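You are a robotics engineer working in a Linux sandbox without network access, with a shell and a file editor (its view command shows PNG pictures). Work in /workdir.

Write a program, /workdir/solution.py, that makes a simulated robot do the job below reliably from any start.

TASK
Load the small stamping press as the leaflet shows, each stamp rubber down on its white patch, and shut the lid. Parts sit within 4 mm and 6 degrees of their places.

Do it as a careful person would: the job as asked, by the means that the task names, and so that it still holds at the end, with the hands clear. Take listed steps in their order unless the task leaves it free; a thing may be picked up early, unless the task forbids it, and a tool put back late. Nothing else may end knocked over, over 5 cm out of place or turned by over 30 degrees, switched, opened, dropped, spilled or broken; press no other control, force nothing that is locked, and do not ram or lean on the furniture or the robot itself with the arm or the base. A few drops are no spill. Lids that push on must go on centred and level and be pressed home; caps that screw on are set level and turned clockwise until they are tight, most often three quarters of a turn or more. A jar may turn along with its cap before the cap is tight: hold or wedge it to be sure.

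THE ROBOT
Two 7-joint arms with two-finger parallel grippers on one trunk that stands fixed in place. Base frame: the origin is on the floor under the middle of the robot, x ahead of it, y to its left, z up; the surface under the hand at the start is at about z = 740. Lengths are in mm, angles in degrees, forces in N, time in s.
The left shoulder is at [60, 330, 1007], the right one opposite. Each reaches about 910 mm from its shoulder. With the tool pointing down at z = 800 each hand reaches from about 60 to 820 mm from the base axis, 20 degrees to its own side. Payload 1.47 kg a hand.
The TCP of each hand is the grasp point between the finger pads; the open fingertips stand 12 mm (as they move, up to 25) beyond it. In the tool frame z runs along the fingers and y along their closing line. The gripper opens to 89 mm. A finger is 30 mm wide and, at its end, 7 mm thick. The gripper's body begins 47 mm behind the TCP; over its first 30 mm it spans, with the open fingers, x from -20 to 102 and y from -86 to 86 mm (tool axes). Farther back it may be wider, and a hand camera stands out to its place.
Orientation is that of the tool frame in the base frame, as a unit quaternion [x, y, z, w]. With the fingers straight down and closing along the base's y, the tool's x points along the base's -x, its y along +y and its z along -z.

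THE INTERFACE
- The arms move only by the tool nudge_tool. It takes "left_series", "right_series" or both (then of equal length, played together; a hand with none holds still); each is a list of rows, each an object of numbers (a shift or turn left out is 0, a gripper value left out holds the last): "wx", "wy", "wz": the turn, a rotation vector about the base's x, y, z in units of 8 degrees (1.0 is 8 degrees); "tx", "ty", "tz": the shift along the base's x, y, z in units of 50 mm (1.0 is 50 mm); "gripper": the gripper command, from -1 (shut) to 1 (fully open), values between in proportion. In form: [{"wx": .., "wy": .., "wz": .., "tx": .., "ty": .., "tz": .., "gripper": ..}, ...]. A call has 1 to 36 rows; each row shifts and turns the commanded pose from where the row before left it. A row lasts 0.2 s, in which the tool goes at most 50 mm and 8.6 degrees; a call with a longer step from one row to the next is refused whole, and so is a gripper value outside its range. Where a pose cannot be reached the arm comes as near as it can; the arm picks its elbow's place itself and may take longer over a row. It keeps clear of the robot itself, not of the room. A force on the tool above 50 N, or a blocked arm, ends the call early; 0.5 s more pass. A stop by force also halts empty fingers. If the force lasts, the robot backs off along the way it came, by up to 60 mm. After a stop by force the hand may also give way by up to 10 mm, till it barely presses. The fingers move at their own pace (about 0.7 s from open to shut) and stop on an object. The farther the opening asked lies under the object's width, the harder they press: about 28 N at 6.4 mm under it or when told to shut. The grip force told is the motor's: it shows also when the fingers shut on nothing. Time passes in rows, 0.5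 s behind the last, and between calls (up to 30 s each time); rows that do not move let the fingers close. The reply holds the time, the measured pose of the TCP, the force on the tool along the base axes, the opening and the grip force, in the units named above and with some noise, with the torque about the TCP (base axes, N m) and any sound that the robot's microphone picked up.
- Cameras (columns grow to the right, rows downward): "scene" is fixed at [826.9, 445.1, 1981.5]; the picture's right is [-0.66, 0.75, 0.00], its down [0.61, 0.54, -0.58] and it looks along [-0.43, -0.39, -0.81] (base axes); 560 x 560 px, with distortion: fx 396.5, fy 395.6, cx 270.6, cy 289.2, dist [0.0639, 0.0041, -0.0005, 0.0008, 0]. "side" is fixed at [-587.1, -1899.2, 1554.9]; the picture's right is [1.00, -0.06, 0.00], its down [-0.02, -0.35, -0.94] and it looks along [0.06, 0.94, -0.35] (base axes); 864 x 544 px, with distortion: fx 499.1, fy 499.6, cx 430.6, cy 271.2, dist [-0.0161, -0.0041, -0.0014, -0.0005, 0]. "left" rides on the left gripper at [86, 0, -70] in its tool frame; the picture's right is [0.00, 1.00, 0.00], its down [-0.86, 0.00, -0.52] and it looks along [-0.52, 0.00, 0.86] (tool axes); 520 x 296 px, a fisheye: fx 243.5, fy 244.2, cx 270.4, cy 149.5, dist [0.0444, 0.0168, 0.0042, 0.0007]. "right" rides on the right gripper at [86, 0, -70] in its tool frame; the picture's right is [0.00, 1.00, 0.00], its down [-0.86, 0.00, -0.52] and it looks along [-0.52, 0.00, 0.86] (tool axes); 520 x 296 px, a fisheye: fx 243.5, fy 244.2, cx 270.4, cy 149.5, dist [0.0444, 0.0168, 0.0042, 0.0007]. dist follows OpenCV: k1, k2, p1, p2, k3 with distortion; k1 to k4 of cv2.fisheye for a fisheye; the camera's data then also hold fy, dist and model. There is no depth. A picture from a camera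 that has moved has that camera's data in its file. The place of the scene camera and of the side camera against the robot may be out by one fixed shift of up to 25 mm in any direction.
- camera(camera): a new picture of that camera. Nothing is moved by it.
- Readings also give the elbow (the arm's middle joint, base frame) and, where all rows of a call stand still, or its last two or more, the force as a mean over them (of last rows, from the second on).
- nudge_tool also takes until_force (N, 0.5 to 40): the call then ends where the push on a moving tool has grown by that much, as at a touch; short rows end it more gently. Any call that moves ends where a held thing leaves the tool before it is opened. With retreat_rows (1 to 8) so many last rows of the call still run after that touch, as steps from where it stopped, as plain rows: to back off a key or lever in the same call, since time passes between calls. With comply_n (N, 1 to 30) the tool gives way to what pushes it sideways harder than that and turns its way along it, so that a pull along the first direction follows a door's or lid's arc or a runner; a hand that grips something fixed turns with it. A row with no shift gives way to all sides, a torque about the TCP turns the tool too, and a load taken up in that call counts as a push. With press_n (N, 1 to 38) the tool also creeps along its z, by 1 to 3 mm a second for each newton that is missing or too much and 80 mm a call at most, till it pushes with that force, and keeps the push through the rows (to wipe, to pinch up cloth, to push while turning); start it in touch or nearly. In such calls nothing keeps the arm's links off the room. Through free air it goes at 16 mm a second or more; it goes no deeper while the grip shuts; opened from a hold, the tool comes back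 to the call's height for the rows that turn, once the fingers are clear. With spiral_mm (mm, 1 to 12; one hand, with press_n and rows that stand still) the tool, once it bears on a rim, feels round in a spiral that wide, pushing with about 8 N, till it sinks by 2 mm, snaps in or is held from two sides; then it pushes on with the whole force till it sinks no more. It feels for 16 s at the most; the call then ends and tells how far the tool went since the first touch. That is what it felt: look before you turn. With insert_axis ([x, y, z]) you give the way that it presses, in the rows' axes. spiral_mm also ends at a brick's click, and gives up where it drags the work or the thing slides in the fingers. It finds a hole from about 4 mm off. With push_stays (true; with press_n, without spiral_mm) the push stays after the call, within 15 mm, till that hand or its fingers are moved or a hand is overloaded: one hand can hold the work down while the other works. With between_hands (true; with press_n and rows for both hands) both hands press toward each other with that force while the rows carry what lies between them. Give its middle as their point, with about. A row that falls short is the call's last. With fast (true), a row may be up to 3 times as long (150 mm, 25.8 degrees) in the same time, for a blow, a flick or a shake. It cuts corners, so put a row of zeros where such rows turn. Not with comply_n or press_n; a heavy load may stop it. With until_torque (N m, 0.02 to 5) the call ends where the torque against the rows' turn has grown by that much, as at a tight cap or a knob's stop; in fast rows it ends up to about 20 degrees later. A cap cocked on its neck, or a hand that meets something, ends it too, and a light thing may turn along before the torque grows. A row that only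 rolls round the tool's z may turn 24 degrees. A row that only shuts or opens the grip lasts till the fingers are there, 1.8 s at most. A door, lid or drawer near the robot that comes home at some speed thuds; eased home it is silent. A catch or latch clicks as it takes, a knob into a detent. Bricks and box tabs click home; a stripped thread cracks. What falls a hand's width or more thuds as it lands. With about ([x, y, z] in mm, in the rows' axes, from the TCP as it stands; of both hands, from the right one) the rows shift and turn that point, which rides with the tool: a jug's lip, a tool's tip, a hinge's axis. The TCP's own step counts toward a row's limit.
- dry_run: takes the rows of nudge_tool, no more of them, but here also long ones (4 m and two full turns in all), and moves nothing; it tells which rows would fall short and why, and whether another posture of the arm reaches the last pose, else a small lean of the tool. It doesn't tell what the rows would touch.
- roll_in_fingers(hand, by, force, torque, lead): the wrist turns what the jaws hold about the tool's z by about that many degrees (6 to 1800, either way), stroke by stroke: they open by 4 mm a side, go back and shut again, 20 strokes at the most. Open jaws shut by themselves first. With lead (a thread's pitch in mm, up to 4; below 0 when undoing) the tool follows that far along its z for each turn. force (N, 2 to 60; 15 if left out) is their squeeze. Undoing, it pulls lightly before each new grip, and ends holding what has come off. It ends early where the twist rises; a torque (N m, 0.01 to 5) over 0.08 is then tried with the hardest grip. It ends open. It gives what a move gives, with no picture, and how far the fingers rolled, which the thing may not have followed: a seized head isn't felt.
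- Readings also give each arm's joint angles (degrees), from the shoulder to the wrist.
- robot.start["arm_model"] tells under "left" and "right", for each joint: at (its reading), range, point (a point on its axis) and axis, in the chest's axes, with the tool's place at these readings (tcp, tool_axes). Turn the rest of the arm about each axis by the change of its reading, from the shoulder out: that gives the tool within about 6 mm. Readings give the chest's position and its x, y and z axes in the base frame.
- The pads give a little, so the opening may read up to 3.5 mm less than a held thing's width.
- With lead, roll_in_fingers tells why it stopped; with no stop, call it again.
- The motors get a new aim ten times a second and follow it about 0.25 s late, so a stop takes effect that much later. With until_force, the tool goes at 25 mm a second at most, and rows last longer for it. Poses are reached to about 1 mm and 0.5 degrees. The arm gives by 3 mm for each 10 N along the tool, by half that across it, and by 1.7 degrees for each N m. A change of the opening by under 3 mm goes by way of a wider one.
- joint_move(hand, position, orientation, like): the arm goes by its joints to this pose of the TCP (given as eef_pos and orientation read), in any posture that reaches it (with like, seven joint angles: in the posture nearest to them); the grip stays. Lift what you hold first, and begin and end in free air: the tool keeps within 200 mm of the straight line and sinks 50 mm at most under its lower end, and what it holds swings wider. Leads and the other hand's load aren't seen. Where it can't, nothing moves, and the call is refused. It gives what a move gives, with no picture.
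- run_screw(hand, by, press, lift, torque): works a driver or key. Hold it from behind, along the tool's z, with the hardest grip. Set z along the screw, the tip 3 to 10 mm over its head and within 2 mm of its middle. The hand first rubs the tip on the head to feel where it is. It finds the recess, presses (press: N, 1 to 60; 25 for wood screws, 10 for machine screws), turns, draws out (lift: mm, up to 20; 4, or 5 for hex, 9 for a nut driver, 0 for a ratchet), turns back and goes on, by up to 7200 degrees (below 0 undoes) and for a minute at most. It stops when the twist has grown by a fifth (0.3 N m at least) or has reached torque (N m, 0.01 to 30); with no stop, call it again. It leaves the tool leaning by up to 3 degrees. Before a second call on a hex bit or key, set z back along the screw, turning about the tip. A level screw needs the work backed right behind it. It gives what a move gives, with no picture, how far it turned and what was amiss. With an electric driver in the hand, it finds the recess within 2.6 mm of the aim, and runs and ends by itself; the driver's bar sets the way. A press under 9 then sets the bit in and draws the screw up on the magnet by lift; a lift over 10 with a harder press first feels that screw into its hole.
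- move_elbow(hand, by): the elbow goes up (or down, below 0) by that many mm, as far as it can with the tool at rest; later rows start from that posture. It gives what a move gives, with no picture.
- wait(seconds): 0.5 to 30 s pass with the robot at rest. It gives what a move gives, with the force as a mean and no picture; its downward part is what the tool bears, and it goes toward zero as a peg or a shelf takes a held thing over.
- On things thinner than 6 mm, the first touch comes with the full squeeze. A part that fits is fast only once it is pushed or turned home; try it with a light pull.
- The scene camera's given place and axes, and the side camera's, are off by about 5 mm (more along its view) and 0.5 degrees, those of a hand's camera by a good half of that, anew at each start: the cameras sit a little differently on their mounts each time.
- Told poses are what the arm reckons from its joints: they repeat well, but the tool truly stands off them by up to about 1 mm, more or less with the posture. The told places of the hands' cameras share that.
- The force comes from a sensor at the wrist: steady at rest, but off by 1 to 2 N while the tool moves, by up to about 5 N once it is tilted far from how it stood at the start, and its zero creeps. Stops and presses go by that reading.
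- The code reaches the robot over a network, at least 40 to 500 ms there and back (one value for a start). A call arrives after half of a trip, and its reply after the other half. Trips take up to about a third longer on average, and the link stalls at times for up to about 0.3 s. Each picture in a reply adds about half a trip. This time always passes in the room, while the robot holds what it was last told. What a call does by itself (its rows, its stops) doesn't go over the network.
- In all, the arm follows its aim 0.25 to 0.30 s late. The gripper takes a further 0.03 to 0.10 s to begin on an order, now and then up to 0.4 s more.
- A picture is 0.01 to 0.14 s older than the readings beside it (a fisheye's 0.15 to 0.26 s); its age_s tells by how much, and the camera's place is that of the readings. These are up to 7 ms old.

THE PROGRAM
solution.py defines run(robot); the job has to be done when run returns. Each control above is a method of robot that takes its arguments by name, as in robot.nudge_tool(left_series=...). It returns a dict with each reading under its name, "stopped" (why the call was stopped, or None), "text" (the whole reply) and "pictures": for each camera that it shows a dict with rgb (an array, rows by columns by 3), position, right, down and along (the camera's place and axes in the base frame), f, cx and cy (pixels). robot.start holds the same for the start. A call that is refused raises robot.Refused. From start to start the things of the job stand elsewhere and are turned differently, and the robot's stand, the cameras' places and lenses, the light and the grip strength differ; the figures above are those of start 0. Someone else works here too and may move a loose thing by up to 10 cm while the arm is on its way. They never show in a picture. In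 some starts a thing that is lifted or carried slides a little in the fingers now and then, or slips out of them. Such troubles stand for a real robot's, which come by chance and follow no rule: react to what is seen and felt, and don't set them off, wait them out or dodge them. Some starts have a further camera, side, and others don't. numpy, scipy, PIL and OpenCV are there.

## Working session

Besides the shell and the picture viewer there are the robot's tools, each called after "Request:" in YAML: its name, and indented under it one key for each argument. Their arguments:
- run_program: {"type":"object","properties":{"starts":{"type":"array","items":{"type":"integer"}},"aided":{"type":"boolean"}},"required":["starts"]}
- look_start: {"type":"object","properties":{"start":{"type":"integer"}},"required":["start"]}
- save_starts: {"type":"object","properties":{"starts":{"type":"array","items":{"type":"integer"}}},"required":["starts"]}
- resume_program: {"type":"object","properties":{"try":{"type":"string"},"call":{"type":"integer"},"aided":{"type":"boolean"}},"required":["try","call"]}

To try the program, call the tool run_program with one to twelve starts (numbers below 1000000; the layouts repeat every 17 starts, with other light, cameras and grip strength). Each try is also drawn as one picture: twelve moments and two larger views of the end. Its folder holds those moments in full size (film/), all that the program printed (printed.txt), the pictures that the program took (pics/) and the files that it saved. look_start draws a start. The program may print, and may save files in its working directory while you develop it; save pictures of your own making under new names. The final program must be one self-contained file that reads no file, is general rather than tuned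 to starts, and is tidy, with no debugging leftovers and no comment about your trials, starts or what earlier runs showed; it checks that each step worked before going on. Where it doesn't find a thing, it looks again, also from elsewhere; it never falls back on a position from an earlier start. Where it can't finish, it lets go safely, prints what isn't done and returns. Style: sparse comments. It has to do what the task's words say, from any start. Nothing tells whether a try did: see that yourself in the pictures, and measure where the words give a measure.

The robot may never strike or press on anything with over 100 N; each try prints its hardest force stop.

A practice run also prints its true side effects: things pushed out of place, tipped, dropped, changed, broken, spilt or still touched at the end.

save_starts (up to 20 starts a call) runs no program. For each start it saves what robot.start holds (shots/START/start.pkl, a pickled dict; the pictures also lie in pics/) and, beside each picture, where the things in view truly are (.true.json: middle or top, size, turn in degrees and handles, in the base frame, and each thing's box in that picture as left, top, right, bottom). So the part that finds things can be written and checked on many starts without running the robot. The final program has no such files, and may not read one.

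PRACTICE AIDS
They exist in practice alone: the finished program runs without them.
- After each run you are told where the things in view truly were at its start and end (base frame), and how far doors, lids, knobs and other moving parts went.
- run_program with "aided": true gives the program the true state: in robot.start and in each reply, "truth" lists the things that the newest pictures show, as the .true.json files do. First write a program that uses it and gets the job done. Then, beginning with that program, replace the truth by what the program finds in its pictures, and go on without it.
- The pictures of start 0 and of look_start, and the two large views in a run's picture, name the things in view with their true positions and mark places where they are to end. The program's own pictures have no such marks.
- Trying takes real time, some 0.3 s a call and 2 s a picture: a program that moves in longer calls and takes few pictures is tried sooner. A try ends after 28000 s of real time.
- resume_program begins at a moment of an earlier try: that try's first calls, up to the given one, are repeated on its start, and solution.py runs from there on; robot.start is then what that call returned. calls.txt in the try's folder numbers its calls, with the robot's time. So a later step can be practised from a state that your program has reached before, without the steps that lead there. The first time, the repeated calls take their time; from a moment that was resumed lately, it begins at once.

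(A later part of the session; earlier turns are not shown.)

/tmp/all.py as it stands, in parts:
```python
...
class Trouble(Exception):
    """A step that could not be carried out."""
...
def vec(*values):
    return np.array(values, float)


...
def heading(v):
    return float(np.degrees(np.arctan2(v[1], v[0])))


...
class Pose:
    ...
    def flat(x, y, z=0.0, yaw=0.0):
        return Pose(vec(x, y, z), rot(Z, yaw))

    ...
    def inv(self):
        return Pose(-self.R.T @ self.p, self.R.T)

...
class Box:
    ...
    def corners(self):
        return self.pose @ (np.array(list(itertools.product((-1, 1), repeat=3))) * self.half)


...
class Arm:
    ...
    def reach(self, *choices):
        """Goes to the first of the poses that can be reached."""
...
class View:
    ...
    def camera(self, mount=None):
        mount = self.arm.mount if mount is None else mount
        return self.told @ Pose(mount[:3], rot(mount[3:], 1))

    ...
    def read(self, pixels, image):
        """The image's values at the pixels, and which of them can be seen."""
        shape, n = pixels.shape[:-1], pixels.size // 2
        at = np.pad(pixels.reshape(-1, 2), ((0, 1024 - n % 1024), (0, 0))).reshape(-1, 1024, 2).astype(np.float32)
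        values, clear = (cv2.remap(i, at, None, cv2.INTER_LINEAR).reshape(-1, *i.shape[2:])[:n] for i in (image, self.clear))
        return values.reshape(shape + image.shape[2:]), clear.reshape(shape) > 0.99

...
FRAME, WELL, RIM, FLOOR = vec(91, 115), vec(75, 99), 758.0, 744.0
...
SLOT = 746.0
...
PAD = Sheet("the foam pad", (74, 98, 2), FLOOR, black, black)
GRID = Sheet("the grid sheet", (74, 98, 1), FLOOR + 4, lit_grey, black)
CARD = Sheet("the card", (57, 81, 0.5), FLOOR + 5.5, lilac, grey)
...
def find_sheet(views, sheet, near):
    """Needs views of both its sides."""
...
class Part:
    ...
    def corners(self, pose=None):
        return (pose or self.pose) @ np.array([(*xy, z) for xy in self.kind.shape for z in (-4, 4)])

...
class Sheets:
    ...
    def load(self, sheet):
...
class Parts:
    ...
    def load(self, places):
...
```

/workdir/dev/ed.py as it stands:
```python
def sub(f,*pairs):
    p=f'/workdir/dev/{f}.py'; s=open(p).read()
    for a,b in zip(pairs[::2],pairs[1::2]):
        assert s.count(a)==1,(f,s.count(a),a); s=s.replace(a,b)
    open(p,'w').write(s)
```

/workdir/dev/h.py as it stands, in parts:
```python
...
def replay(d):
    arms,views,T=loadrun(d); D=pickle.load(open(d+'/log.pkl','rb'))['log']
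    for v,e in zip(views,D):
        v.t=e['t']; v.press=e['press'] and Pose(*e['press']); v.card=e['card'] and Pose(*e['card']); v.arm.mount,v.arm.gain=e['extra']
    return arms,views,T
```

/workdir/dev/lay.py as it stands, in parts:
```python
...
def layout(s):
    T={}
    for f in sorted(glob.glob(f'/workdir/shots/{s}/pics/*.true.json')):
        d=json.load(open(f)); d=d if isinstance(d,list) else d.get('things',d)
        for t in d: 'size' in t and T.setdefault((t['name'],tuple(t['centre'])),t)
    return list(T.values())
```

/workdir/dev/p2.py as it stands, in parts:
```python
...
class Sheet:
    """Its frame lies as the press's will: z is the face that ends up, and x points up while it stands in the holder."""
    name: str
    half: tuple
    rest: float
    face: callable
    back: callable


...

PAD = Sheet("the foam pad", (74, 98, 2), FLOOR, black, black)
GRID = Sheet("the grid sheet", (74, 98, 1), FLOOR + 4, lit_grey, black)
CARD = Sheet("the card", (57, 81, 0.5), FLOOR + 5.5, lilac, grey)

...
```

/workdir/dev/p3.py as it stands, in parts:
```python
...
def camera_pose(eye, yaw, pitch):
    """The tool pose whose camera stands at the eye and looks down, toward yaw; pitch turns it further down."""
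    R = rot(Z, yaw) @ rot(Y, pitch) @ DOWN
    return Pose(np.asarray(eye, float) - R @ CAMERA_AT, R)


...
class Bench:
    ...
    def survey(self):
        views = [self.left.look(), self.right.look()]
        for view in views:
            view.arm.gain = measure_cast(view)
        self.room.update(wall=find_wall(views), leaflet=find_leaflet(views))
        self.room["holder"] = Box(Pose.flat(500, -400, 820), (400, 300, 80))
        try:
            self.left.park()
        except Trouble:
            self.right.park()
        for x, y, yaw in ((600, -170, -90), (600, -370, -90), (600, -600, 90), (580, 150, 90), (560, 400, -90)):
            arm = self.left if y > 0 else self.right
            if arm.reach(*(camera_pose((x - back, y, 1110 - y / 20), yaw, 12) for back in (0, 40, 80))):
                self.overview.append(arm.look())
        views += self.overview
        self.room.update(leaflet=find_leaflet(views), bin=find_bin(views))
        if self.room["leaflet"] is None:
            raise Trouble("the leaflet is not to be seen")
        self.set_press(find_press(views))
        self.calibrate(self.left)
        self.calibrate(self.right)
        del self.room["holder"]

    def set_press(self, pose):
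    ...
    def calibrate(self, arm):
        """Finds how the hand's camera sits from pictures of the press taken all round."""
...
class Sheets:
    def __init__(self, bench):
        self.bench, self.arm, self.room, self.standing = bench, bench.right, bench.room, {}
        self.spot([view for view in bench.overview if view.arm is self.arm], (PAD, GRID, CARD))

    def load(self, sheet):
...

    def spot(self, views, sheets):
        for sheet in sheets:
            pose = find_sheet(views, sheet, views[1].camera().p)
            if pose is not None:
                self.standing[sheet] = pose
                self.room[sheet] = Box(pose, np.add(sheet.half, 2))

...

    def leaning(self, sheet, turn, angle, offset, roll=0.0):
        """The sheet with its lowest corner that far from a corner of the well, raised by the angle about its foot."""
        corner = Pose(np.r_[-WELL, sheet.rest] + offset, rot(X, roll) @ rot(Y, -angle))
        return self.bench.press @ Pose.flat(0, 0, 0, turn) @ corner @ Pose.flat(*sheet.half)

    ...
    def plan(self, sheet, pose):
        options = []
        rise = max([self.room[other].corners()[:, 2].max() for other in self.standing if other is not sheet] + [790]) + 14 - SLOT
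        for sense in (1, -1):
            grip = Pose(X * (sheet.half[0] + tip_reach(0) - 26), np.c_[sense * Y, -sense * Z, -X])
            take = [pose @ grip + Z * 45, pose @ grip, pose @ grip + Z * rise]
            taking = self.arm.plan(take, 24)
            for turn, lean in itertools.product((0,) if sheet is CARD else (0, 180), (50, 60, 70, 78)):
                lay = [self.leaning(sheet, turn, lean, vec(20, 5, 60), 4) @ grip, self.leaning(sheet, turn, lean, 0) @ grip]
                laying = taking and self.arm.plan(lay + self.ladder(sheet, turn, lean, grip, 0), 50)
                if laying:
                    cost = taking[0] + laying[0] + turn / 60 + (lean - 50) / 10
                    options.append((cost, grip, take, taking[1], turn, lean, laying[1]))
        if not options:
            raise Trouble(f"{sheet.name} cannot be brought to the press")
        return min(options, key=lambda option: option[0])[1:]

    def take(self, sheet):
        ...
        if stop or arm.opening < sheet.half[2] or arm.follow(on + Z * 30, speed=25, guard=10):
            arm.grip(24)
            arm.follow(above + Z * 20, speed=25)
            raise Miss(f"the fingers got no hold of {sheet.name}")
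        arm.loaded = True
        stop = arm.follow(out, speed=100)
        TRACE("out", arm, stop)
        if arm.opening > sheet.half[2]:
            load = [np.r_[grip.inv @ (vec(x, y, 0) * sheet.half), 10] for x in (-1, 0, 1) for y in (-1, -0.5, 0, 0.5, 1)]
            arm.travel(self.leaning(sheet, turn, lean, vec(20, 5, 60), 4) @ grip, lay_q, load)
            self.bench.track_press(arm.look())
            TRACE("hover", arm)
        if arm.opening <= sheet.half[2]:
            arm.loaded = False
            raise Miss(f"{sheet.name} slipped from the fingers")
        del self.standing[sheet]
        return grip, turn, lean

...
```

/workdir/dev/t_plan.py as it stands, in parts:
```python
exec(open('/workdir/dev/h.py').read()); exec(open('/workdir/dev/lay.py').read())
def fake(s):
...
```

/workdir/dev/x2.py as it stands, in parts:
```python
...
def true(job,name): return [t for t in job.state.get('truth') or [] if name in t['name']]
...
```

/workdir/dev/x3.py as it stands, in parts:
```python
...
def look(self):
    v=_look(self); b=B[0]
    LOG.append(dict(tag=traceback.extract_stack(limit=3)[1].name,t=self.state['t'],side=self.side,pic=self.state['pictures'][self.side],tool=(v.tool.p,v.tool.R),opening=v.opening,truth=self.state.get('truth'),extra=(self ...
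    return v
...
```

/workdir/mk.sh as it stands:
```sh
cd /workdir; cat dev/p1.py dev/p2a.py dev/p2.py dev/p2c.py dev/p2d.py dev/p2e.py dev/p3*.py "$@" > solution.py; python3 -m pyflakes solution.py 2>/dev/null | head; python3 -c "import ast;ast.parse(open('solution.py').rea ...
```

```bash
cd /workdir && cat dev/p3b.py dev/p2e.py dev/p2d.py
```

```text
# ---------------------------------------------------------------- the lid

class Lid:
    """A corner of each finger pinches the ends of the tab, which turns between them."""

    def __init__(self, bench):
        self.bench, self.arm, self.side, self.lean = bench, None, 1, 45

    def tool(self, angle):
        share = np.clip((120 - angle) / (120 - RAISED), 0, 1)
        lean, ahead = 45 + share * (self.lean - 45), self.bench.press.R @ X * self.side
        x, z = cos(lean) * ahead + sin(lean) * Z, sin(lean) * ahead - cos(lean) * Z
        pinch = self.bench.lid_frame(angle) @ (TAB - 2.5 * X)
        return Pose(pinch + 11.5 * x - (tip_reach(48) - 3.5) * z, np.c_[x, np.cross(z, x), z])

    def arc(self, start, end):
        return [self.tool(angle) for angle in np.linspace(start, end, int(abs(end - start) / 5) + 2)[1:]]

    def angle_in(self, view):
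        """Open, shut or None, by where the tab shows."""
        for angle in (0.0, OPEN):
            values, seen = view.sample(self.bench.lid_frame(angle) @ (TAB + plane((0, 0), (2, 18), 2, 0)), teal(view))
            TRACE("tab", view.arm, angle, float(seen.mean()), float((values * seen).mean()))
            if (values * seen).mean() > 0.4:
                return angle
        return None

    def see(self):
        for view in self.bench.press_views():
            angle = self.angle_in(view)
            if angle is not None:
                self.set(angle)
                return angle
        raise Trouble("the lid's tab is not to be seen")

    def set(self, angle):
        self.bench.lid_angle = angle
        self.bench.set_press(self.bench.press)

    def take(self, end, leans=(45,), hindrance=lambda arm, q: 0):
        """Takes hold of the tab in the way that suits a swing to that angle best."""
        start, options = self.bench.lid_angle, []
        for arm, self.side, self.lean in itertools.product((self.bench.left, self.bench.right), (1, -1), leans):
            if self.side < 0 or self.lean > 0:
                plan = arm.plan([self.tool(start) + Z * 50, self.tool(start)] + self.arc(start, end)[::-4][::-1], 62)
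                if plan:
                    options.append((plan[0] + hindrance(arm, plan[2]), plan[1], arm, self.side, self.lean))
        if not options:
            raise Trouble("the lid is out of reach")
        _, q, self.arm, self.side, self.lean = min(options, key=lambda option: option[0])
        self.arm.grip(62)
        self.arm.travel(self.tool(start) + Z * 50, q)
        self.bench.track_press(self.arm.look())
        self.arm.follow(self.tool(start) + Z * 25, speed=60)
        self.arm.trim(self.tool(start) + Z * 25)
        stop = self.arm.follow(self.tool(start), speed=10, guard=3)
        TRACE("tab", self.arm, self.side, self.lean, stop, self.arm.pose.p - self.tool(start).p)
        if np.linalg.norm(self.arm.pose.p - self.tool(start).p) > 3 or self.arm.grip(45) < 46.2:
            self.release()
            raise Miss("the fingers got no hold of the lid's tab")

    def swing(self, end):
        """Slows down near either end."""
        start = self.bench.lid_angle
        first, last = np.clip((start, end), 6, OPEN - 6)
        stop = (self.arm.follow(*self.arc(start, first), speed=20, guard=10)
                or self.arm.follow(*self.arc(first, last), speed=60))
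        if not stop:
            self.arm.follow(*self.arc(last, end), speed=6, guard=5)
        TRACE("swing", self.arm, end, stop, self.arm.pose.p - self.tool(end).p)
        self.set(end)
        if stop or self.arm.opening < 46.2:
            self.release()
            raise Miss("the lid did not follow")

    def release(self):
        self.arm.grip(62)
        self.arm.follow(self.arm.aim + Z * 60, speed=60)
        self.arm.busy = False

    def turn_to(self, end):
        for _ in range(4):
            if self.see() == end:
                return
            with suppress(Miss):
                self.take(end)
                self.swing(end)
                self.release()
        if self.see() != end:
            raise Trouble("the lid does not turn")

    @contextmanager
    def raised(self, point):
        """Holds the lid up so that the other hand can work around the point."""
        def hindrance(arm, q):
            other = arm.other
            tools = [Pose(np.r_[point[:2], 790], outward(other, point, lean) @ rot(Z, turn) @ DOWN)
                     for lean in (0, 20) for turn in range(0, 360, 90)]
            return sum(other.plan([tool, tool + Z * 60], 89, arm.body(q) + (0, 0, 0, 30)) is None for tool in tools)

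        self.turn_to(OPEN)
        self.take(RAISED, (45, 15, -25), hindrance)
        self.swing(RAISED)
        self.arm.busy = True
        try:
            yield
        finally:
            self.arm.other.let_go()
            self.arm.other.park()
            with suppress(Miss):
                self.swing(OPEN)
                self.release()
            self.turn_to(OPEN)


# ---------------------------------------------------------------- where the small parts go and how they are held

CARD_TOP, CORNERED = 750.3, Pose.flat(*(CARD.half[:2] - WELL))
HINGE, LID_TOP, OPEN, RAISED = vec(96, 0, 759), 766.0, 178.0, 45.0
TAB, TAB_HALF = vec(-194, 0, 2.8), (7, 24, 4)


@dataclass(eq=False)
class Place:
    """Where a part belongs, measured from the middle of the card."""
    kind: Kind
    pose: Pose


PLACES = [Place(kind, Pose.flat(x, y, CARD_TOP + (3 if kind is MAGNET else 4), yaw)) for kind, x, y, yaw in (
    (MAGNET, -26, 88.5, 0), (MAGNET, 29, 88.5, 0), (MAGNET, 64.5, 45, 90), (MAGNET, 64.5, -45, 90),
    (STAR, 31.3, 3.7, 0), (BUTTERFLY, 29.4, 55.3, -15), (DAISY, -21.8, 42.4, 0),
    (GREETING, 2.2, -58.3, 0), (LEAF, -35.2, -15.9, 20), (HEART, -0.9, -16.3, 0))]
KINDS = list(dict.fromkeys(place.kind for place in PLACES))


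class Column:
    """The room in and under a convex body."""

    def __init__(self, corners):
        self.sides, self.top = ConvexHull(corners[:, :2]).equations, corners[:, 2].max()

    def beside(self, points):
        return (points[..., :2] @ self.sides[:, :2].T + self.sides[:, 2]).max(-1)

    def distance(self, points):
        return np.maximum(self.beside(points), points[..., 2] - self.top).min()


@cache
def finger_points(opening):
    rings = [(x, y * thick, up) for up, thick in ((0, 7), (5, 7), (11, 13), (18, 13), (30, 16))
             for x in range(-15, 16, 3) for y in (0, 0.5, 1)]
    return np.array([(x, s * (opening / 2 + y), tip_reach(opening) - up) for x, y, up in rings for s in (-1, 1)])


def lowest_corner(R, opening):
    """The point between the fingertips' lowest corners, in the tool frame."""
    return vec(-15 * np.sign(R[2, 0].round(3)), 0, tip_reach(opening))


@dataclass
class Grip:
    tool: Pose
    width: float
    cost: float


@dataclass(eq=False)
class Part:
    kind: Kind
    pose: Pose
    score: float = 1.0
    blocked: tuple = ()
    doubted: bool = False

    @property
    def on_side(self):
        return abs(self.pose.R[2, 1]) > 0.7

    @property
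    def tilted(self):
        return np.abs(self.pose.R[2]).max() < cos(3)

    def corners(self, pose=None):
        return (pose or self.pose) @ np.array([(*xy, z) for xy in self.kind.shape for z in (-4, 4)])

    def grip(self, closing, lean=0.0, offset=0.0):
        """The fingers close along that direction, lean about it and end a little above the part's foot."""
        resting = Pose(np.zeros(3), rot(X, 90 * np.sign(self.pose.R[2, 1]) * self.on_side))
        corners, level = self.corners(resting), rot(Z, closing - 90)
        R, span = level @ rot(Y, lean) @ DOWN, corners @ level[:, 1]
        corner = lowest_corner(R, np.ptp(span))
        p = level @ vec(offset, (span.max() + span.min()) / 2, 0) - R @ (corner * (min(1, abs(lean) / 35), 1, 1))
        p[2] = corners[:, 2].min() + self.kind.tip_gap - R[2] @ corner
        cost = abs(lean) / 12 + abs(offset) / 9 + (self.kind is MAGNET and closing % 180 == 0) * 2
        return Grip(resting.inv @ Pose(p, R), round(np.ptp(span)), cost)

    def grips(self):
        def ways(closing):
            length = np.ptp(self.corners(Pose.flat(0, 0, 0, -closing))[:, 1])
            edgy = [(0, length / 2 + 8), (0, length / 4 + 9), (30, length / 2 - 5), (30, 5 - length / 2)] if self.blocked else []
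            return [(0, 0)] + [(s * lean, s * offset) for lean, offset in [(0, 9), (15, 0), (30, 0), (42, 0)] + edgy for s in (-1, 1)]

        return [self.grip(closing + turn, *way) for closing in self.kind.grips for turn in (0, 180) for way in ways(closing)]

    def risk(self, fingers):
        """How likely fingers at those points are stopped by an unseen straight step that stopped the earlier ones."""
        def stopped(points):
            low = points[points[:, 2] < self.corners()[:, 2].min() + 9]
            beyond = (low @ sides).max(0, initial=-np.inf) - (self.corners() @ sides).max(0)
            return ramp(beyond - np.arange(0, 18, 1.5)[:, None], -1.5, 1)

        if not self.blocked:
            return 0.0
        sides = np.array([rot(Z, turn) @ X for turn in range(0, 360, 10)]).T
        weight = np.prod([stopped(points) + 0.003 for points in self.blocked], 0)
        return (weight * stopped(fingers)).sum() / weight.sum()


@dataclass
class Move:
    arm: Arm
    q: np.ndarray
    grip: Grip
    goal: Pose
    opening: float
    height: float


def carried(take, put, grip, height):
    """Tool poses for a carry with the part's middle at that height."""
    return [tool + Z * (height - (tool @ grip.tool.inv).p[2]) for tool in (take, put)]


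def levelled(pose):
    """Takes a slight tilt for an error of measurement."""
    up = pose.R[:, np.abs(pose.R[2]).argmax()]
    axis = np.cross(up * np.sign(up[2]), Z)
    return pose if np.linalg.norm(axis) > sin(7) else Pose(pose.p, rot(axis, np.degrees(1)) @ pose.R)


def plain(view, points):
    """Where a level grid of 5 mm shows nothing but bare table, mat or board for 45 mm around."""
    looks = cv2.GaussianBlur(np.dstack([view.hue, 0.3 * view.logs.mean(2)]), (0, 0), 1.5)
    values, seen = view.sample(points, looks)
    disc = cv2.getStructuringElement(cv2.MORPH_ELLIPSE, (19, 19))
    even = (cv2.morphologyEx(values, cv2.MORPH_GRADIENT, disc) < 0.14).all(-1)
    return even & (cv2.erode(np.uint8(seen), disc) > 0) & (view.sample(points, grey(view))[0] < 0.5)


# ---------------------------------------------------------------- finding what is in the way

def fused(views, points, feature):
    """A feature's mean over the views that show each point; NaN where none does."""
    values, seen = np.array([view.sample(points, feature(view)) for view in views]).swapaxes(0, 1)
    return (values * seen).sum(0) / np.where(seen.any(0), seen.sum(0), np.nan)


def find_wall(views):
    """The wall stands at the table's left edge."""
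    points = plane((380, 700), (140, 300), 5, TABLE)
    wood = np.nan_to_num(fused(views, points, wooden) - 0.4).mean(1)
    return Box(Pose.flat(500, points[np.cumsum(wood).argmax(), 0, 1] + 495, 1000), (2000, 500, 2000))


def find_leaflet(views):
    """The near sheet of the leaflet's tent leans away from a straight foot."""
    def white(view):
        return grey(view) * ramp(view.logs.mean(2) - np.percentile(view.logs, 70), -0.45, -0.2)

    def marks(view, pose, reach):
        edges = np.r_[line((0, -210, 0), (0, 210, 0), -X, 10),
                      *(line((0, s * 210, 0), (70, s * 210, 137), s * Y, 10) for s in (-1, 1))]
        return [find_edges(view, pose, edges, white(view), reach, 0.3)]

    points, kernel = plane((780, 0), (180, 500), 5, TABLE), np.zeros((101, 13), np.float32)
    kernel[8:-8, 6:], kernel[8:-8, :6], kernel[:5, 6:9], kernel[-5:, 6:9] = 1, -1, -2, -2
    score = cv2.filter2D(np.nan_to_num(fused(views, points, white) - 0.5).astype(np.float32), -1, kernel / np.abs(kernel).sum())
    if score.max() < 0.15:
        return None
    foot = fit_marks(views, Pose(points.reshape(-1, 3)[score.argmax()], np.eye(3)), marks, (15, 15, 0, 0, 0, 3), (14, 8, 4))[0]
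    return Box(foot @ Pose(np.zeros(3), rot(Y, 27)) @ Pose.flat(60, 0, 148), (60, 212, 152))


def find_bin(views):
    """The tray of napkins that share the magnets' colour."""
    points = plane((600, 400), (350, 350), 4, 785)
    mask = cv2.morphologyEx(np.uint8(fused(views, points, teal) > 0.4), cv2.MORPH_OPEN, np.ones((3, 3)))
    patch = max(blobs(cv2.morphologyEx(mask, cv2.MORPH_CLOSE, np.ones((5, 5)))), key=len, default=[])
    if len(patch) < 250:
        return None
    middle, size, turn = cv2.minAreaRect(points[tuple(patch.T)][:, :2].astype(np.float32))
    return Box(Pose.flat(*middle, 770, turn), (*(np.array(size) / 2 * 1.25 + 4), 28))
```

```bash
cd /workdir && cp solution.py /tmp/sol_dev_keep.py && cat > solution.py <<'E'
def run(robot):
    s=robot.start
    r=robot.camera(camera='scene')
    print(r['t'],r['right_eef_pos'],r['right_orientation'],r['right_joint angles'],r['right_elbow'])
    for t in r['truth']:
        if 'holder' in t['name'] or 'lilac' in t['name'] or 'grid' in t['name']: print(t['name'][:20],t['centre'],t['yaw'],t['tilt'],t.get('size'))
E
ls runs/019_start17 runs/019_start17/film
```

```text
runs/019_start17:
calls.txt
film
film.png
log.pkl
pics
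printed.txt
solution.py
trace.txt

runs/019_start17/film:
00_0s.png
01_21s.png
02_41s.png
03_60s.png
04_81s.png
05_98s.png
06_118s.png
07_145s.png
08_173s.png
09_209s.png
10_250s.png
11_270s.png
```

Request:
resume_program:
  try: "019_start17"
  call: 103
  aided: true

```text
start 17: the program crashed; ended at 179 s after 1 calls; force stops 0; side effects: wp grid is still touched; picture: runs/020_start17/film.png
truly, at the start (base frame, mm): small stamping press middle [484.0, 15.0, 749.0], turned 122.0 degrees; daisy rubber stamp middle [695.0, 362.0, 752.0], turned 90.0 degrees; butterfly rubber stamp middle [695.0, 298.0, 752.0], turned 90.0 degrees; star rubber stamp middle [697.0, 234.0, 752.0], turned 90.0 degrees; leaf rubber stamp middle [628.0, 370.0, 752.0], turned 90.0 degrees; heart rubber stamp middle [628.0, 322.0, 752.0], turned 90.0 degrees; greeting rubber stamp middle [628.0, 248.0, 752.0], turned 90.0 degrees; teal magnet middle [599.0, 461.0, 744.0], turned -16.0 degrees; teal magnet middle [710.0, 146.0, 744.0], turned -157.0 degrees; teal magnet middle [531.0, 409.0, 751.0], turned 55.0 degrees; teal magnet middle [775.0, 287.0, 744.0], turned -21.0 degrees; lilac card panel middle [618.0, -277.0, 803.0], turned -98.0 degrees; magnetic grid sheet middle [613.0, -316.0, 820.0], turned -98.0 degrees; thick foam pad middle [608.0, -356.0, 820.0], turned 82.0 degrees; small press lid middle [384.0, 176.0, 760.0], turned to 178.0 degrees (shut 0.0, open 178.0); sheet holder middle [613.0, -316.0, 756.0], turned -98.0 degrees
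truly, at the end (base frame, mm): small stamping press middle [484.0, 15.0, 749.0], turned 122.0 degrees; daisy rubber stamp middle [695.0, 362.0, 752.0], turned 90.0 degrees; butterfly rubber stamp middle [695.0, 298.0, 752.0], turned 90.0 degrees; star rubber stamp middle [697.0, 234.0, 752.0], turned 90.0 degrees; leaf rubber stamp middle [628.0, 370.0, 752.0], turned 90.0 degrees; heart rubber stamp middle [628.0, 322.0, 752.0], turned 90.0 degrees; greeting rubber stamp middle [628.0, 248.0, 752.0], turned 90.0 degrees; teal magnet middle [599.0, 461.0, 744.0], turned -16.0 degrees; teal magnet middle [710.0, 146.0, 744.0], turned -157.0 degrees; teal magnet middle [531.0, 409.0, 751.0], turned 55.0 degrees; teal magnet middle [775.0, 287.0, 744.0], turned -21.0 degrees; lilac card panel middle [618.0, -277.0, 803.0], turned 82.0 degrees; magnetic grid sheet middle [583.0, -317.0, 928.0], turned -97.0 degrees; thick foam pad middle [486.0, 12.0, 746.0], turned 122.0 degrees; sheet holder middle [613.0, -316.0, 756.0], turned -98.0 degrees; purple napkin middle [623.0, -535.0, 764.0], its own corners [[561.0, -467.0, 744.0], [557.0, -581.0, 744.0], [682.0, -576.0, 744.0], [646.0, -508.0, 788.0]], 30% lying open
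truly, parts that move: small press lid turns from 0 (shut) to 178 (open) degrees: 178 at the start, 178 to 178 on the way, 178 at the end
Traceback (most recent call last):
  File "solution.py", line 4, in run
    print(r['t'],r['right_eef_pos'],r['right_orientation'],r['right_joint angles'],r['right_elbow'])
          ~^^^^^
KeyError: 't'
```

```bash
cd /workdir && cat > solution.py <<'E'
def run(robot):
    r=robot.start
    print(r['t'],r['right_eef_pos'],r['right_orientation'],r['right_joint angles'],r['right_elbow'])
    print(r['text'][:600])
E

```

```text
(no output)
```

Request:
resume_program:
  try: "019_start17"
  call: 104
  aided: true

```text
start 17: the program ran to its end; ended at 182 s after 0 calls; force stops 0; side effects: wp grid is still touched; picture: runs/021_start17/film.png
truly, at the start (base frame, mm): small stamping press middle [484.0, 15.0, 749.0], turned 122.0 degrees; daisy rubber stamp middle [695.0, 362.0, 752.0], turned 90.0 degrees; butterfly rubber stamp middle [695.0, 298.0, 752.0], turned 90.0 degrees; star rubber stamp middle [697.0, 234.0, 752.0], turned 90.0 degrees; leaf rubber stamp middle [628.0, 370.0, 752.0], turned 90.0 degrees; heart rubber stamp middle [628.0, 322.0, 752.0], turned 90.0 degrees; greeting rubber stamp middle [628.0, 248.0, 752.0], turned 90.0 degrees; teal magnet middle [599.0, 461.0, 744.0], turned -16.0 degrees; teal magnet middle [710.0, 146.0, 744.0], turned -157.0 degrees; teal magnet middle [531.0, 409.0, 751.0], turned 55.0 degrees; teal magnet middle [775.0, 287.0, 744.0], turned -21.0 degrees; lilac card panel middle [618.0, -277.0, 803.0], turned -98.0 degrees; magnetic grid sheet middle [613.0, -316.0, 820.0], turned -98.0 degrees; thick foam pad middle [608.0, -356.0,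 820.0], turned 82.0 degrees; small press lid middle [384.0, 176.0, 760.0], turned to 178.0 degrees (shut 0.0, open 178.0); sheet holder middle [613.0, -316.0, 756.0], turned -98.0 degrees
truly, at the end (base frame, mm): small stamping press middle [484.0, 15.0, 749.0], turned 122.0 degrees; daisy rubber stamp middle [695.0, 362.0, 752.0], turned 90.0 degrees; butterfly rubber stamp middle [695.0, 298.0, 752.0], turned 90.0 degrees; star rubber stamp middle [697.0, 234.0, 752.0], turned 90.0 degrees; leaf rubber stamp middle [628.0, 370.0, 752.0], turned 90.0 degrees; heart rubber stamp middle [628.0, 322.0, 752.0], turned 90.0 degrees; greeting rubber stamp middle [628.0, 248.0, 752.0], turned 90.0 degrees; teal magnet middle [599.0, 461.0, 744.0], turned -16.0 degrees; teal magnet middle [710.0, 146.0, 744.0], turned -157.0 degrees; teal magnet middle [531.0, 409.0, 751.0], turned 55.0 degrees; teal magnet middle [775.0, 287.0, 744.0], turned -21.0 degrees; lilac card panel middle [592.0, -162.0, 803.0], turned 138.0 degrees; magnetic grid sheet middle [467.0, -15.0, 922.0], turned 117.0 degrees; thick foam pad middle [486.0, 12.0, 746.0], turned 122.0 degrees; small press lid middle [384.0, 176.0, 760.0], turned to 178.0 degrees (shut 0.0, open 178.0); sheet holder middle [622.0, -189.0, 756.0], turned -42.0 degrees
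truly, parts that move: small press lid turns from 0 (shut) to 178 (open) degrees: 178 at the start, 178 to 178 on the way, 178 at the end
182.4 [447.1, 26.3, 977.7] [-0.27, 0.9, -0.337, 0.06] [55.5, 25.3, 2.9, 86.1, -34.5, 92.1, -149.0] [156.1, -186.1, 1248.9]
t: 182.4
left_eef_pos: [260.0, 389.8, 1080.1]
left_orientation: [1.0, 0.0, 0.0, -0.001]
left_ft_force: [0.3, 0.3, -0.5]
left_torque: [-0.04, 0.04, 0.0]
left_opening: 88.8
left_gripper_force: 0.0
left_joint angles: [-15.9, -53.3, -0.3, 139.1, -0.4, 94.2, -16.1]
left_elbow: [-136.0, 273.9, 1224.0]
right_eef_pos: [447.1, 26.3, 977.7]
right_orientation: [-0.27, 0.9, -0.337, 0.06]
right_ft_force: [0.2, -0.1, -1.7]
right_torque: [0.05, -0.03, -0.01]
right_opening: 1.6
right_gripper_force: 24.0
right_joint angles: [55.5, 25.3, 2.9, 86.1, -34.5, 92.1, -149.0]
right_elbow: [156.1, -186.1, 1248.9]
chest
```

```bash
cd /workdir && cp /tmp/sol_dev_keep.py solution.py && cat > /tmp/a.py <<'E'
exec(open('/workdir/dev/h.py').read())
arms,views,T=replay('runs/019_start17')
ov=[v for v in views if v.tag in('survey','<listcomp>') and v.arm.side=='right'][1:4]
print([(v.tag,round(v.t)) for v in views[:30]])
for s in (PAD,GRID,CARD):
    p=find_sheet(ov,s,ov[1].camera().p); print(s.name,p and p.p)
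import json
for s in range(17):
    T={}
    for f in glob.glob(f'shots/{s}/pics/*.true.json'):
        for t in (lambda j:j if isinstance(j,list) else j.get('things',j))(json.load(open(f))):
            if isinstance(t,dict) and 'centre' in t: T[t['name']]=t
    h=T.get('sheet holder'); 
    if not h: print(s,list(T)); continue
    H=Pose.flat(*h['centre'],h['yaw']); pr=T['small stamping press']
    print(s,h['centre'],h['yaw'],h['size'],[(n[:5],(H.inv@vec(*T[n]['centre']))[:2].round().tolist()) for n in ('lilac card panel','magnetic grid sheet','thick foam pad') if n in T],pr['centre'][:2],pr['yaw'])
E
python3 /tmp/a.py
```

```text
[('survey', 0), ('survey', 0), ('survey', 7), ('survey', 10), ('survey', 16), ('survey', 22), ('survey', 29), ('calibrate', 37), ('calibrate', 41), ('calibrate', 45), ('calibrate', 48), ('calibrate', 58), ('calibrate', 62), ('calibrate', 66), ('calibrate', 69), ('see', 76), ('see', 78), ('see', 80), ('take', 104), ('look_over', 146), ('see', 160), ('see', 162), ('see', 165), ('take', 184), ('look_over', 228), ('see', 241), ('see', 244), ('see', 246), ('see', 250), ('see', 252)]
the foam pad [ 608.48 -356.86  821.12]
the grid sheet [ 613.52 -316.37  820.04]
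the card None
0 ['small stamping press', 'daisy rubber stamp', 'butterfly rubber stamp', 'star rubber stamp', 'leaf rubber stamp', 'heart rubber stamp', 'greeting rubber stamp', 'teal magnet', 'lilac card panel', 'magnetic grid sheet', 'thick foam pad', 'small press lid', 'stamp board']
1 ['small stamping press', 'daisy rubber stamp', 'butterfly rubber stamp', 'star rubber stamp', 'leaf rubber stamp', 'heart rubber stamp', 'greeting rubber stamp', 'teal magnet', 'lilac card panel', 'magnetic grid sheet', 'thick foam pad', 'small press lid', 'stamp board']
2 ['small stamping press', 'daisy rubber stamp', 'butterfly rubber stamp', 'star rubber stamp', 'leaf rubber stamp', 'heart rubber stamp', 'greeting rubber stamp', 'teal magnet', 'lilac card panel', 'magnetic grid sheet', 'thick foam pad', 'small press lid']
3 [579.0, -326.0, 756.0] -93.0 [116.0, 216.0, 32.0] [('lilac', [-40.0, -0.0]), ('magne', [0.0, 0.0]), ('thick', [40.0, 0.0])] [501.0, -25.0] 129.0
4 [693.0, -432.0, 756.0] -96.0 [116.0, 216.0, 32.0] [('lilac', [-40.0, 1.0]), ('magne', [0.0, 0.0]), ('thick', [40.0, 0.0])] [579.0, -95.0] 160.0
5 [648.0, -451.0, 756.0] -78.0 [116.0, 216.0, 32.0] [('lilac', [-40.0, -1.0]), ('magne', [0.0, 0.0]), ('thick', [40.0, 1.0])] [678.0, -73.0] -90.0
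6 ['small stamping press', 'daisy rubber stamp', 'butterfly rubber stamp', 'star rubber stamp', 'leaf rubber stamp', 'heart rubber stamp', 'greeting rubber stamp', 'teal magnet', 'lilac card panel', 'magnetic grid sheet', 'thick foam pad', 'small press lid', 'stamp board']
7 ['small stamping press', 'daisy rubber stamp', 'butterfly rubber stamp', 'star rubber stamp', 'leaf rubber stamp', 'heart rubber stamp', 'greeting rubber stamp', 'teal magnet', 'lilac card panel', 'magnetic grid sheet', 'thick foam pad', 'small press lid', 'stamp board']
8 [574.0, -349.0, 756.0] -95.0 [116.0, 216.0, 32.0] [('lilac', [-40.0, 0.0]), ('magne', [0.0, 0.0]), ('thick', [40.0, -0.0])] [524.0, -30.0] 114.0
9 [639.0, -290.0, 756.0] -89.0 [116.0, 216.0, 32.0] [('lilac', [-40.0, -0.0]), ('magne', [0.0, 0.0]), ('thick', [40.0, 0.0])] [555.0, 65.0] -73.0
10 [562.0, -268.0, 756.0] -114.0 [116.0, 216.0, 32.0] [('lilac', [-41.0, 0.0]), ('magne', [0.0, 0.0]), ('thick', [39.0, 0.0])] [406.0, 0.0] 79.0
11 [610.0, -410.0, 756.0] -98.0 [116.0, 216.0, 32.0] [('lilac', [-40.0, 0.0]), ('magne', [0.0, 0.0]), ('thick', [39.0, 0.0])] [587.0, -175.0] 165.0
12 ['small stamping press', 'daisy rubber stamp', 'butterfly rubber stamp', 'star rubber stamp', 'leaf rubber stamp', 'heart rubber stamp', 'greeting rubber stamp', 'teal magnet', 'lilac card panel', 'magnetic grid sheet', 'thick foam pad', 'stamp board', 'small press lid']
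13 [637.0, -333.0, 756.0] -102.0 [116.0, 216.0, 32.0] [('lilac', [-40.0, 1.0]), ('magne', [0.0, 0.0]), ('thick', [40.0, -1.0])] [589.0, -37.0] 122.0
14 ['small stamping press', 'daisy rubber stamp', 'butterfly rubber stamp', 'star rubber stamp', 'leaf rubber stamp', 'heart rubber stamp', 'greeting rubber stamp', 'teal magnet', 'lilac card panel', 'magnetic grid sheet', 'thick foam pad', 'small press lid', 'stamp board']
15 ['small stamping press', 'daisy rubber stamp', 'butterfly rubber stamp', 'star rubber stamp', 'leaf rubber stamp', 'heart rubber stamp', 'greeting rubber stamp', 'teal magnet', 'lilac card panel', 'magnetic grid sheet', 'thick foam pad', 'stamp board', 'teal napkin']
16 ['small stamping press', 'daisy rubber stamp', 'butterfly rubber stamp', 'star rubber stamp', 'leaf rubber stamp', 'heart rubber stamp', 'greeting rubber stamp', 'teal magnet', 'lilac card panel', 'magnetic grid sheet', 'thick foam pad', 'small press lid', 'stamp board']
```

```bash
cd /workdir && cat > /tmp/e.py <<'E'
exec(open('/workdir/dev/ed.py').read())
sub('p2','''    rest: float
    face''','''    slot: float
    rest: float
    face''',
'(74, 98, 2), FLOOR,','(74, 98, 2), -40, FLOOR,','(74, 98, 1), FLOOR + 4','(74, 98, 1), 0, FLOOR + 4','(57, 81, 0.5), FLOOR + 5.5','(57, 81, 0.5), 40, FLOOR + 5.5')
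s=open('/workdir/dev/p3.py').read()
a=s.index('    def spot(self, views, sheets):'); b=s.index('    def leaning(')
new='''    def spot(self, views, sheet):
        """One sheet tells where the holder and the other sheets stand."""
        pose = find_sheet(views, sheet, views[1].camera().p) if len(views) > 2 else None
        if pose is not None:
            front = pose.R[:, 2] * np.sign(pose.R[1, 2])
            self.holder = Pose.flat(*(pose.p - front * sheet.slot)[:2], SLOT, heading(front))
            self.room["holder"] = Box(self.holder + Z * 10, (58, 108, 17))
            for other in self.standing:
                self.room[other] = Box(self.holder @ Pose.flat(other.slot, 0, other.half[0]), np.add(other.half[::-1], 2))
        return pose

    def see(self, sheet):
        """Looks at the sheet's upper edge from the front, from above and from behind."""
        asides = [(0, 250), (80, 230), (-80, 230), (160, 250), (-160, 250), (0, 210)]
        aside, height = 0, 190
        for _ in range(10):
            top, front = self.holder @ vec(sheet.slot + aside, 0, 2 * sheet.half[0]), self.holder.R[:, 0]
            views = [self.arm.look() for ahead, pitch in ((0.55, 2), (0.0, 20), (-0.45, 38))
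                     if self.arm.reach(*(camera_pose(top + (front * ahead + Z) * height - X * back, heading(-front), pitch)
                                         for back in (0, 40, 80)))]
            pose = self.spot(views, sheet)
            if pose is not None and np.linalg.norm((pose.p - top)[:2]) < 25:
                return pose
            if pose is None and not asides:
                break
            aside, height = asides.pop(0) if pose is None else (0, 190)
        raise Trouble(f"{sheet.name} is not to be seen in its holder")

'''
open('/workdir/dev/p3.py','w').write(s[:a]+new+s[b:])
sub('p3','''        self.bench, self.arm, self.room, self.standing = bench, bench.right, bench.room, {}
        self.spot([view for view in bench.overview if view.arm is self.arm], (PAD, GRID, CARD))
''','''        self.bench, self.arm, self.room = bench, bench.right, bench.room
        self.standing, self.holder = [PAD, GRID, CARD], Pose.flat(600, -320, SLOT, 90)
        for sheet in self.standing:
            if self.spot([view for view in bench.overview if view.arm is self.arm], sheet):
                break
''',
'''        self.calibrate(self.right)
        del self.room["holder"]
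''','''        self.calibrate(self.right)
''',
'''max([self.room[other].corners()[:, 2].max() for other in self.standing if other is not sheet] + [790]) + 14 - SLOT''',
'''max([2 * other.half[0] for other in self.standing if other is not sheet] + [45]) + 20''',
'''for x in (-1, 0, 1) for y in (-1, -0.5, 0, 0.5, 1)]''','''for x in np.linspace(-1, 1, 5) for y in np.linspace(-1, 1, 7)]''',
'del self.standing[sheet]','self.standing.remove(sheet)')
E
python3 /tmp/e.py && sh mk.sh dev/x3.py; cat dev/t_plan.py | head -60; grep -n "STAR\|sits\|put \|inspect" runs/019_start37/trace.txt | grep -i -A3 -B3 star | cut -c1-260 | head -30
```

```text
exec(open('/workdir/dev/h.py').read()); exec(open('/workdir/dev/lay.py').read())
def fake(s):
    T=layout(s); st=pickle.load(open(f'/workdir/shots/{s}/start.pkl','rb'))
    b=Bench(types.SimpleNamespace(start=st,Refused=KeyError)); b.set_press(true_press(T))
    arms={'left':b.left,'right':b.right}; S=starts(f'/workdir/shots/{s}',arms)
    b.room.update(wall=find_wall(S),leaflet=find_leaflet(S),bin=None)
    b.left.parked=False; b.right.parked=True
    return b,T
for s in map(int,sys.argv[1:]):
    t0=time.time(); b,T=fake(s); out=f'{s:2d} '
    sh=Sheets.__new__(Sheets); sh.bench,sh.arm,sh.room,sh.standing=b,b.right,b.room,{}
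    for sheet,n in ((PAD,'foam'),(GRID,'grid'),(CARD,'card')):
        t=named(T,n)
        if not t: continue
        t=t[0]; a=wrap(t['yaw'],180); a=a if abs(a)<45 else wrap(a+90,180)
        R=rot(Z,a); sh.standing[sheet]=Pose(vec(*t['centre']),R@np.c_[Z,X,Y]); b.room[sheet]=Box(sh.standing[sheet],np.add(sheet.half,2))
    for sheet in list(sh.standing):
        pose=sh.standing[sheet]; del b.room[sheet]
        try: r=sh.plan(sheet,pose); out+=f'{sheet.name[4:8]}({r[3]},{r[4]}) '
        except Trouble as e: out+=f'!!{e} '
        del sh.standing[sheet]
    b.card=CORNERED; lid=Lid(b); P=Parts(b,lid); P.__dict__['bare']=plane((520,150),(200,300),10,TABLE).reshape(-1,3)
    for t in named(T,'teal magnet'): P.known.append(Part(MAGNET,Pose.flat(*t['centre'],t['yaw'])@Pose(np.zeros(3),rot(X,90*(t['tilt']==90)))))
    for n,k in NAMED.items():
        for t in named(T,n): P.known.append(Part(k,Pose.flat(*t['centre'],t['yaw']+180)))
    out+='\n    '
    for place in PLACES:
        c=sorted(P.loose(place.kind),key=lambda p:P.covered(p,20))
        if not c: out+='? '; continue
        part=c[0]; goals=[P.goal(place)@Pose.flat(0,0,0,t) for t in ((0,180) if place.kind is MAGNET else (0,))]
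        tag=place.kind.name.split()[1][:4]
        if P.covered(part): tag+='-COV'; b.lid_angle=RAISED
        if part.on_side:
            P.shift=lambda part,move:setattr(part,'pose',move.goal)
            for _ in range(2):
                if part.on_side: tag+='-top%d'%P.topple(part)
        m=P.plan(part,goals)
        if not m:
            P.shift=lambda part,move:setattr(part,'pose',move.goal)
            tag+='-relay%d'%P.relay(part,goals); m=P.plan(part,goals)
        b.lid_angle=OPEN
        out+=tag+(f':{m.arm.side[0]}{m.grip.cost:.1f} ' if m else '!!NONE ')
        part.pose=goals[0]; P.placed[place]=part
    o=[]
    for arm,lid.side in itertools.product((b.left,b.right),(1,-1)):
        pl=arm.plan([lid.tool(OPEN)+Z*50,lid.tool(OPEN)]+lid.arc(OPEN,0)[::-4][::-1],62)
        if pl: o.append(f'{arm.side[0]}{lid.side}:{pl[0]:.1f}')
    print(out,'lid',o,f'{time.time()-t0:.0f}s',flush=True)
102:635 sits a magnet 0.92 -0.04 0.00 -1.2 
104:635 sits a magnet 0.83 0.62 0.00 -0.47 
106:635 sits a magnet 1.7 0.83 0.00 0.36 
109:645 inspect the star stamp [694.3 234.7 752.1] -90 [0. 0. 1.] 1.0  l o17.2
115:680 put [-0.2  0.  -1.5]  l o28.9 |star r hand[ 2.7 -1.2 22. ] y72 t179
118:685 sits the star stamp 0.71 0.37 0.00 0 
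119:694 inspect the butterfly stamp None  l o33.5
120:702 inspect the butterfly stamp [693.6 298.7 752.7] -89 [0. 0. 1.] 1.0  l o33.5
126:734 put [-0.  -0.3 -0. ]  l o26.0 |butter hand[ 7.2  1.  24.6] y-1 t179
--
163:910 inspect the heart stamp None  l o24.4
164:917 inspect the heart stamp [626.4 322.6 752.8] -90 [0. 0. 1.] 1.0  l o24.4
170:949 put [ 0.  -0.3 -2.4]  l o24.7 |daisy  hand[21.1 59.5 21.3] y-1 t180 |heart  hand[-0.   0.3 19.3] y0 t180
173:954 sits the heart stamp 0.86 0.38 0.00 0  |star r [ 11.9 -11.9 754. ] y-179 t180 |heart  [-18.4 -35.  754. ] y-179 t180
176:958 sits a magnet 1.1 -0.24 -0.00 -0.87 
178:958 sits a magnet 1.4 0.05 -0.00 -1.0 
180:958 sits a magnet 0.71 0.55 0.00 -0.84 
182:958 sits a magnet 1.8 0.65 0.00 0.34 
184:958 sits the star stamp 0.79 0.48 0.00 0 
186:958 sits the butterfly stamp 1.4 -0.10 0.00 0 
188:958 sits the daisy stamp 0.40 0.07 0.00 0 
190:958 sits the greeting stamp 0.28 0.28 0.00 0 
```

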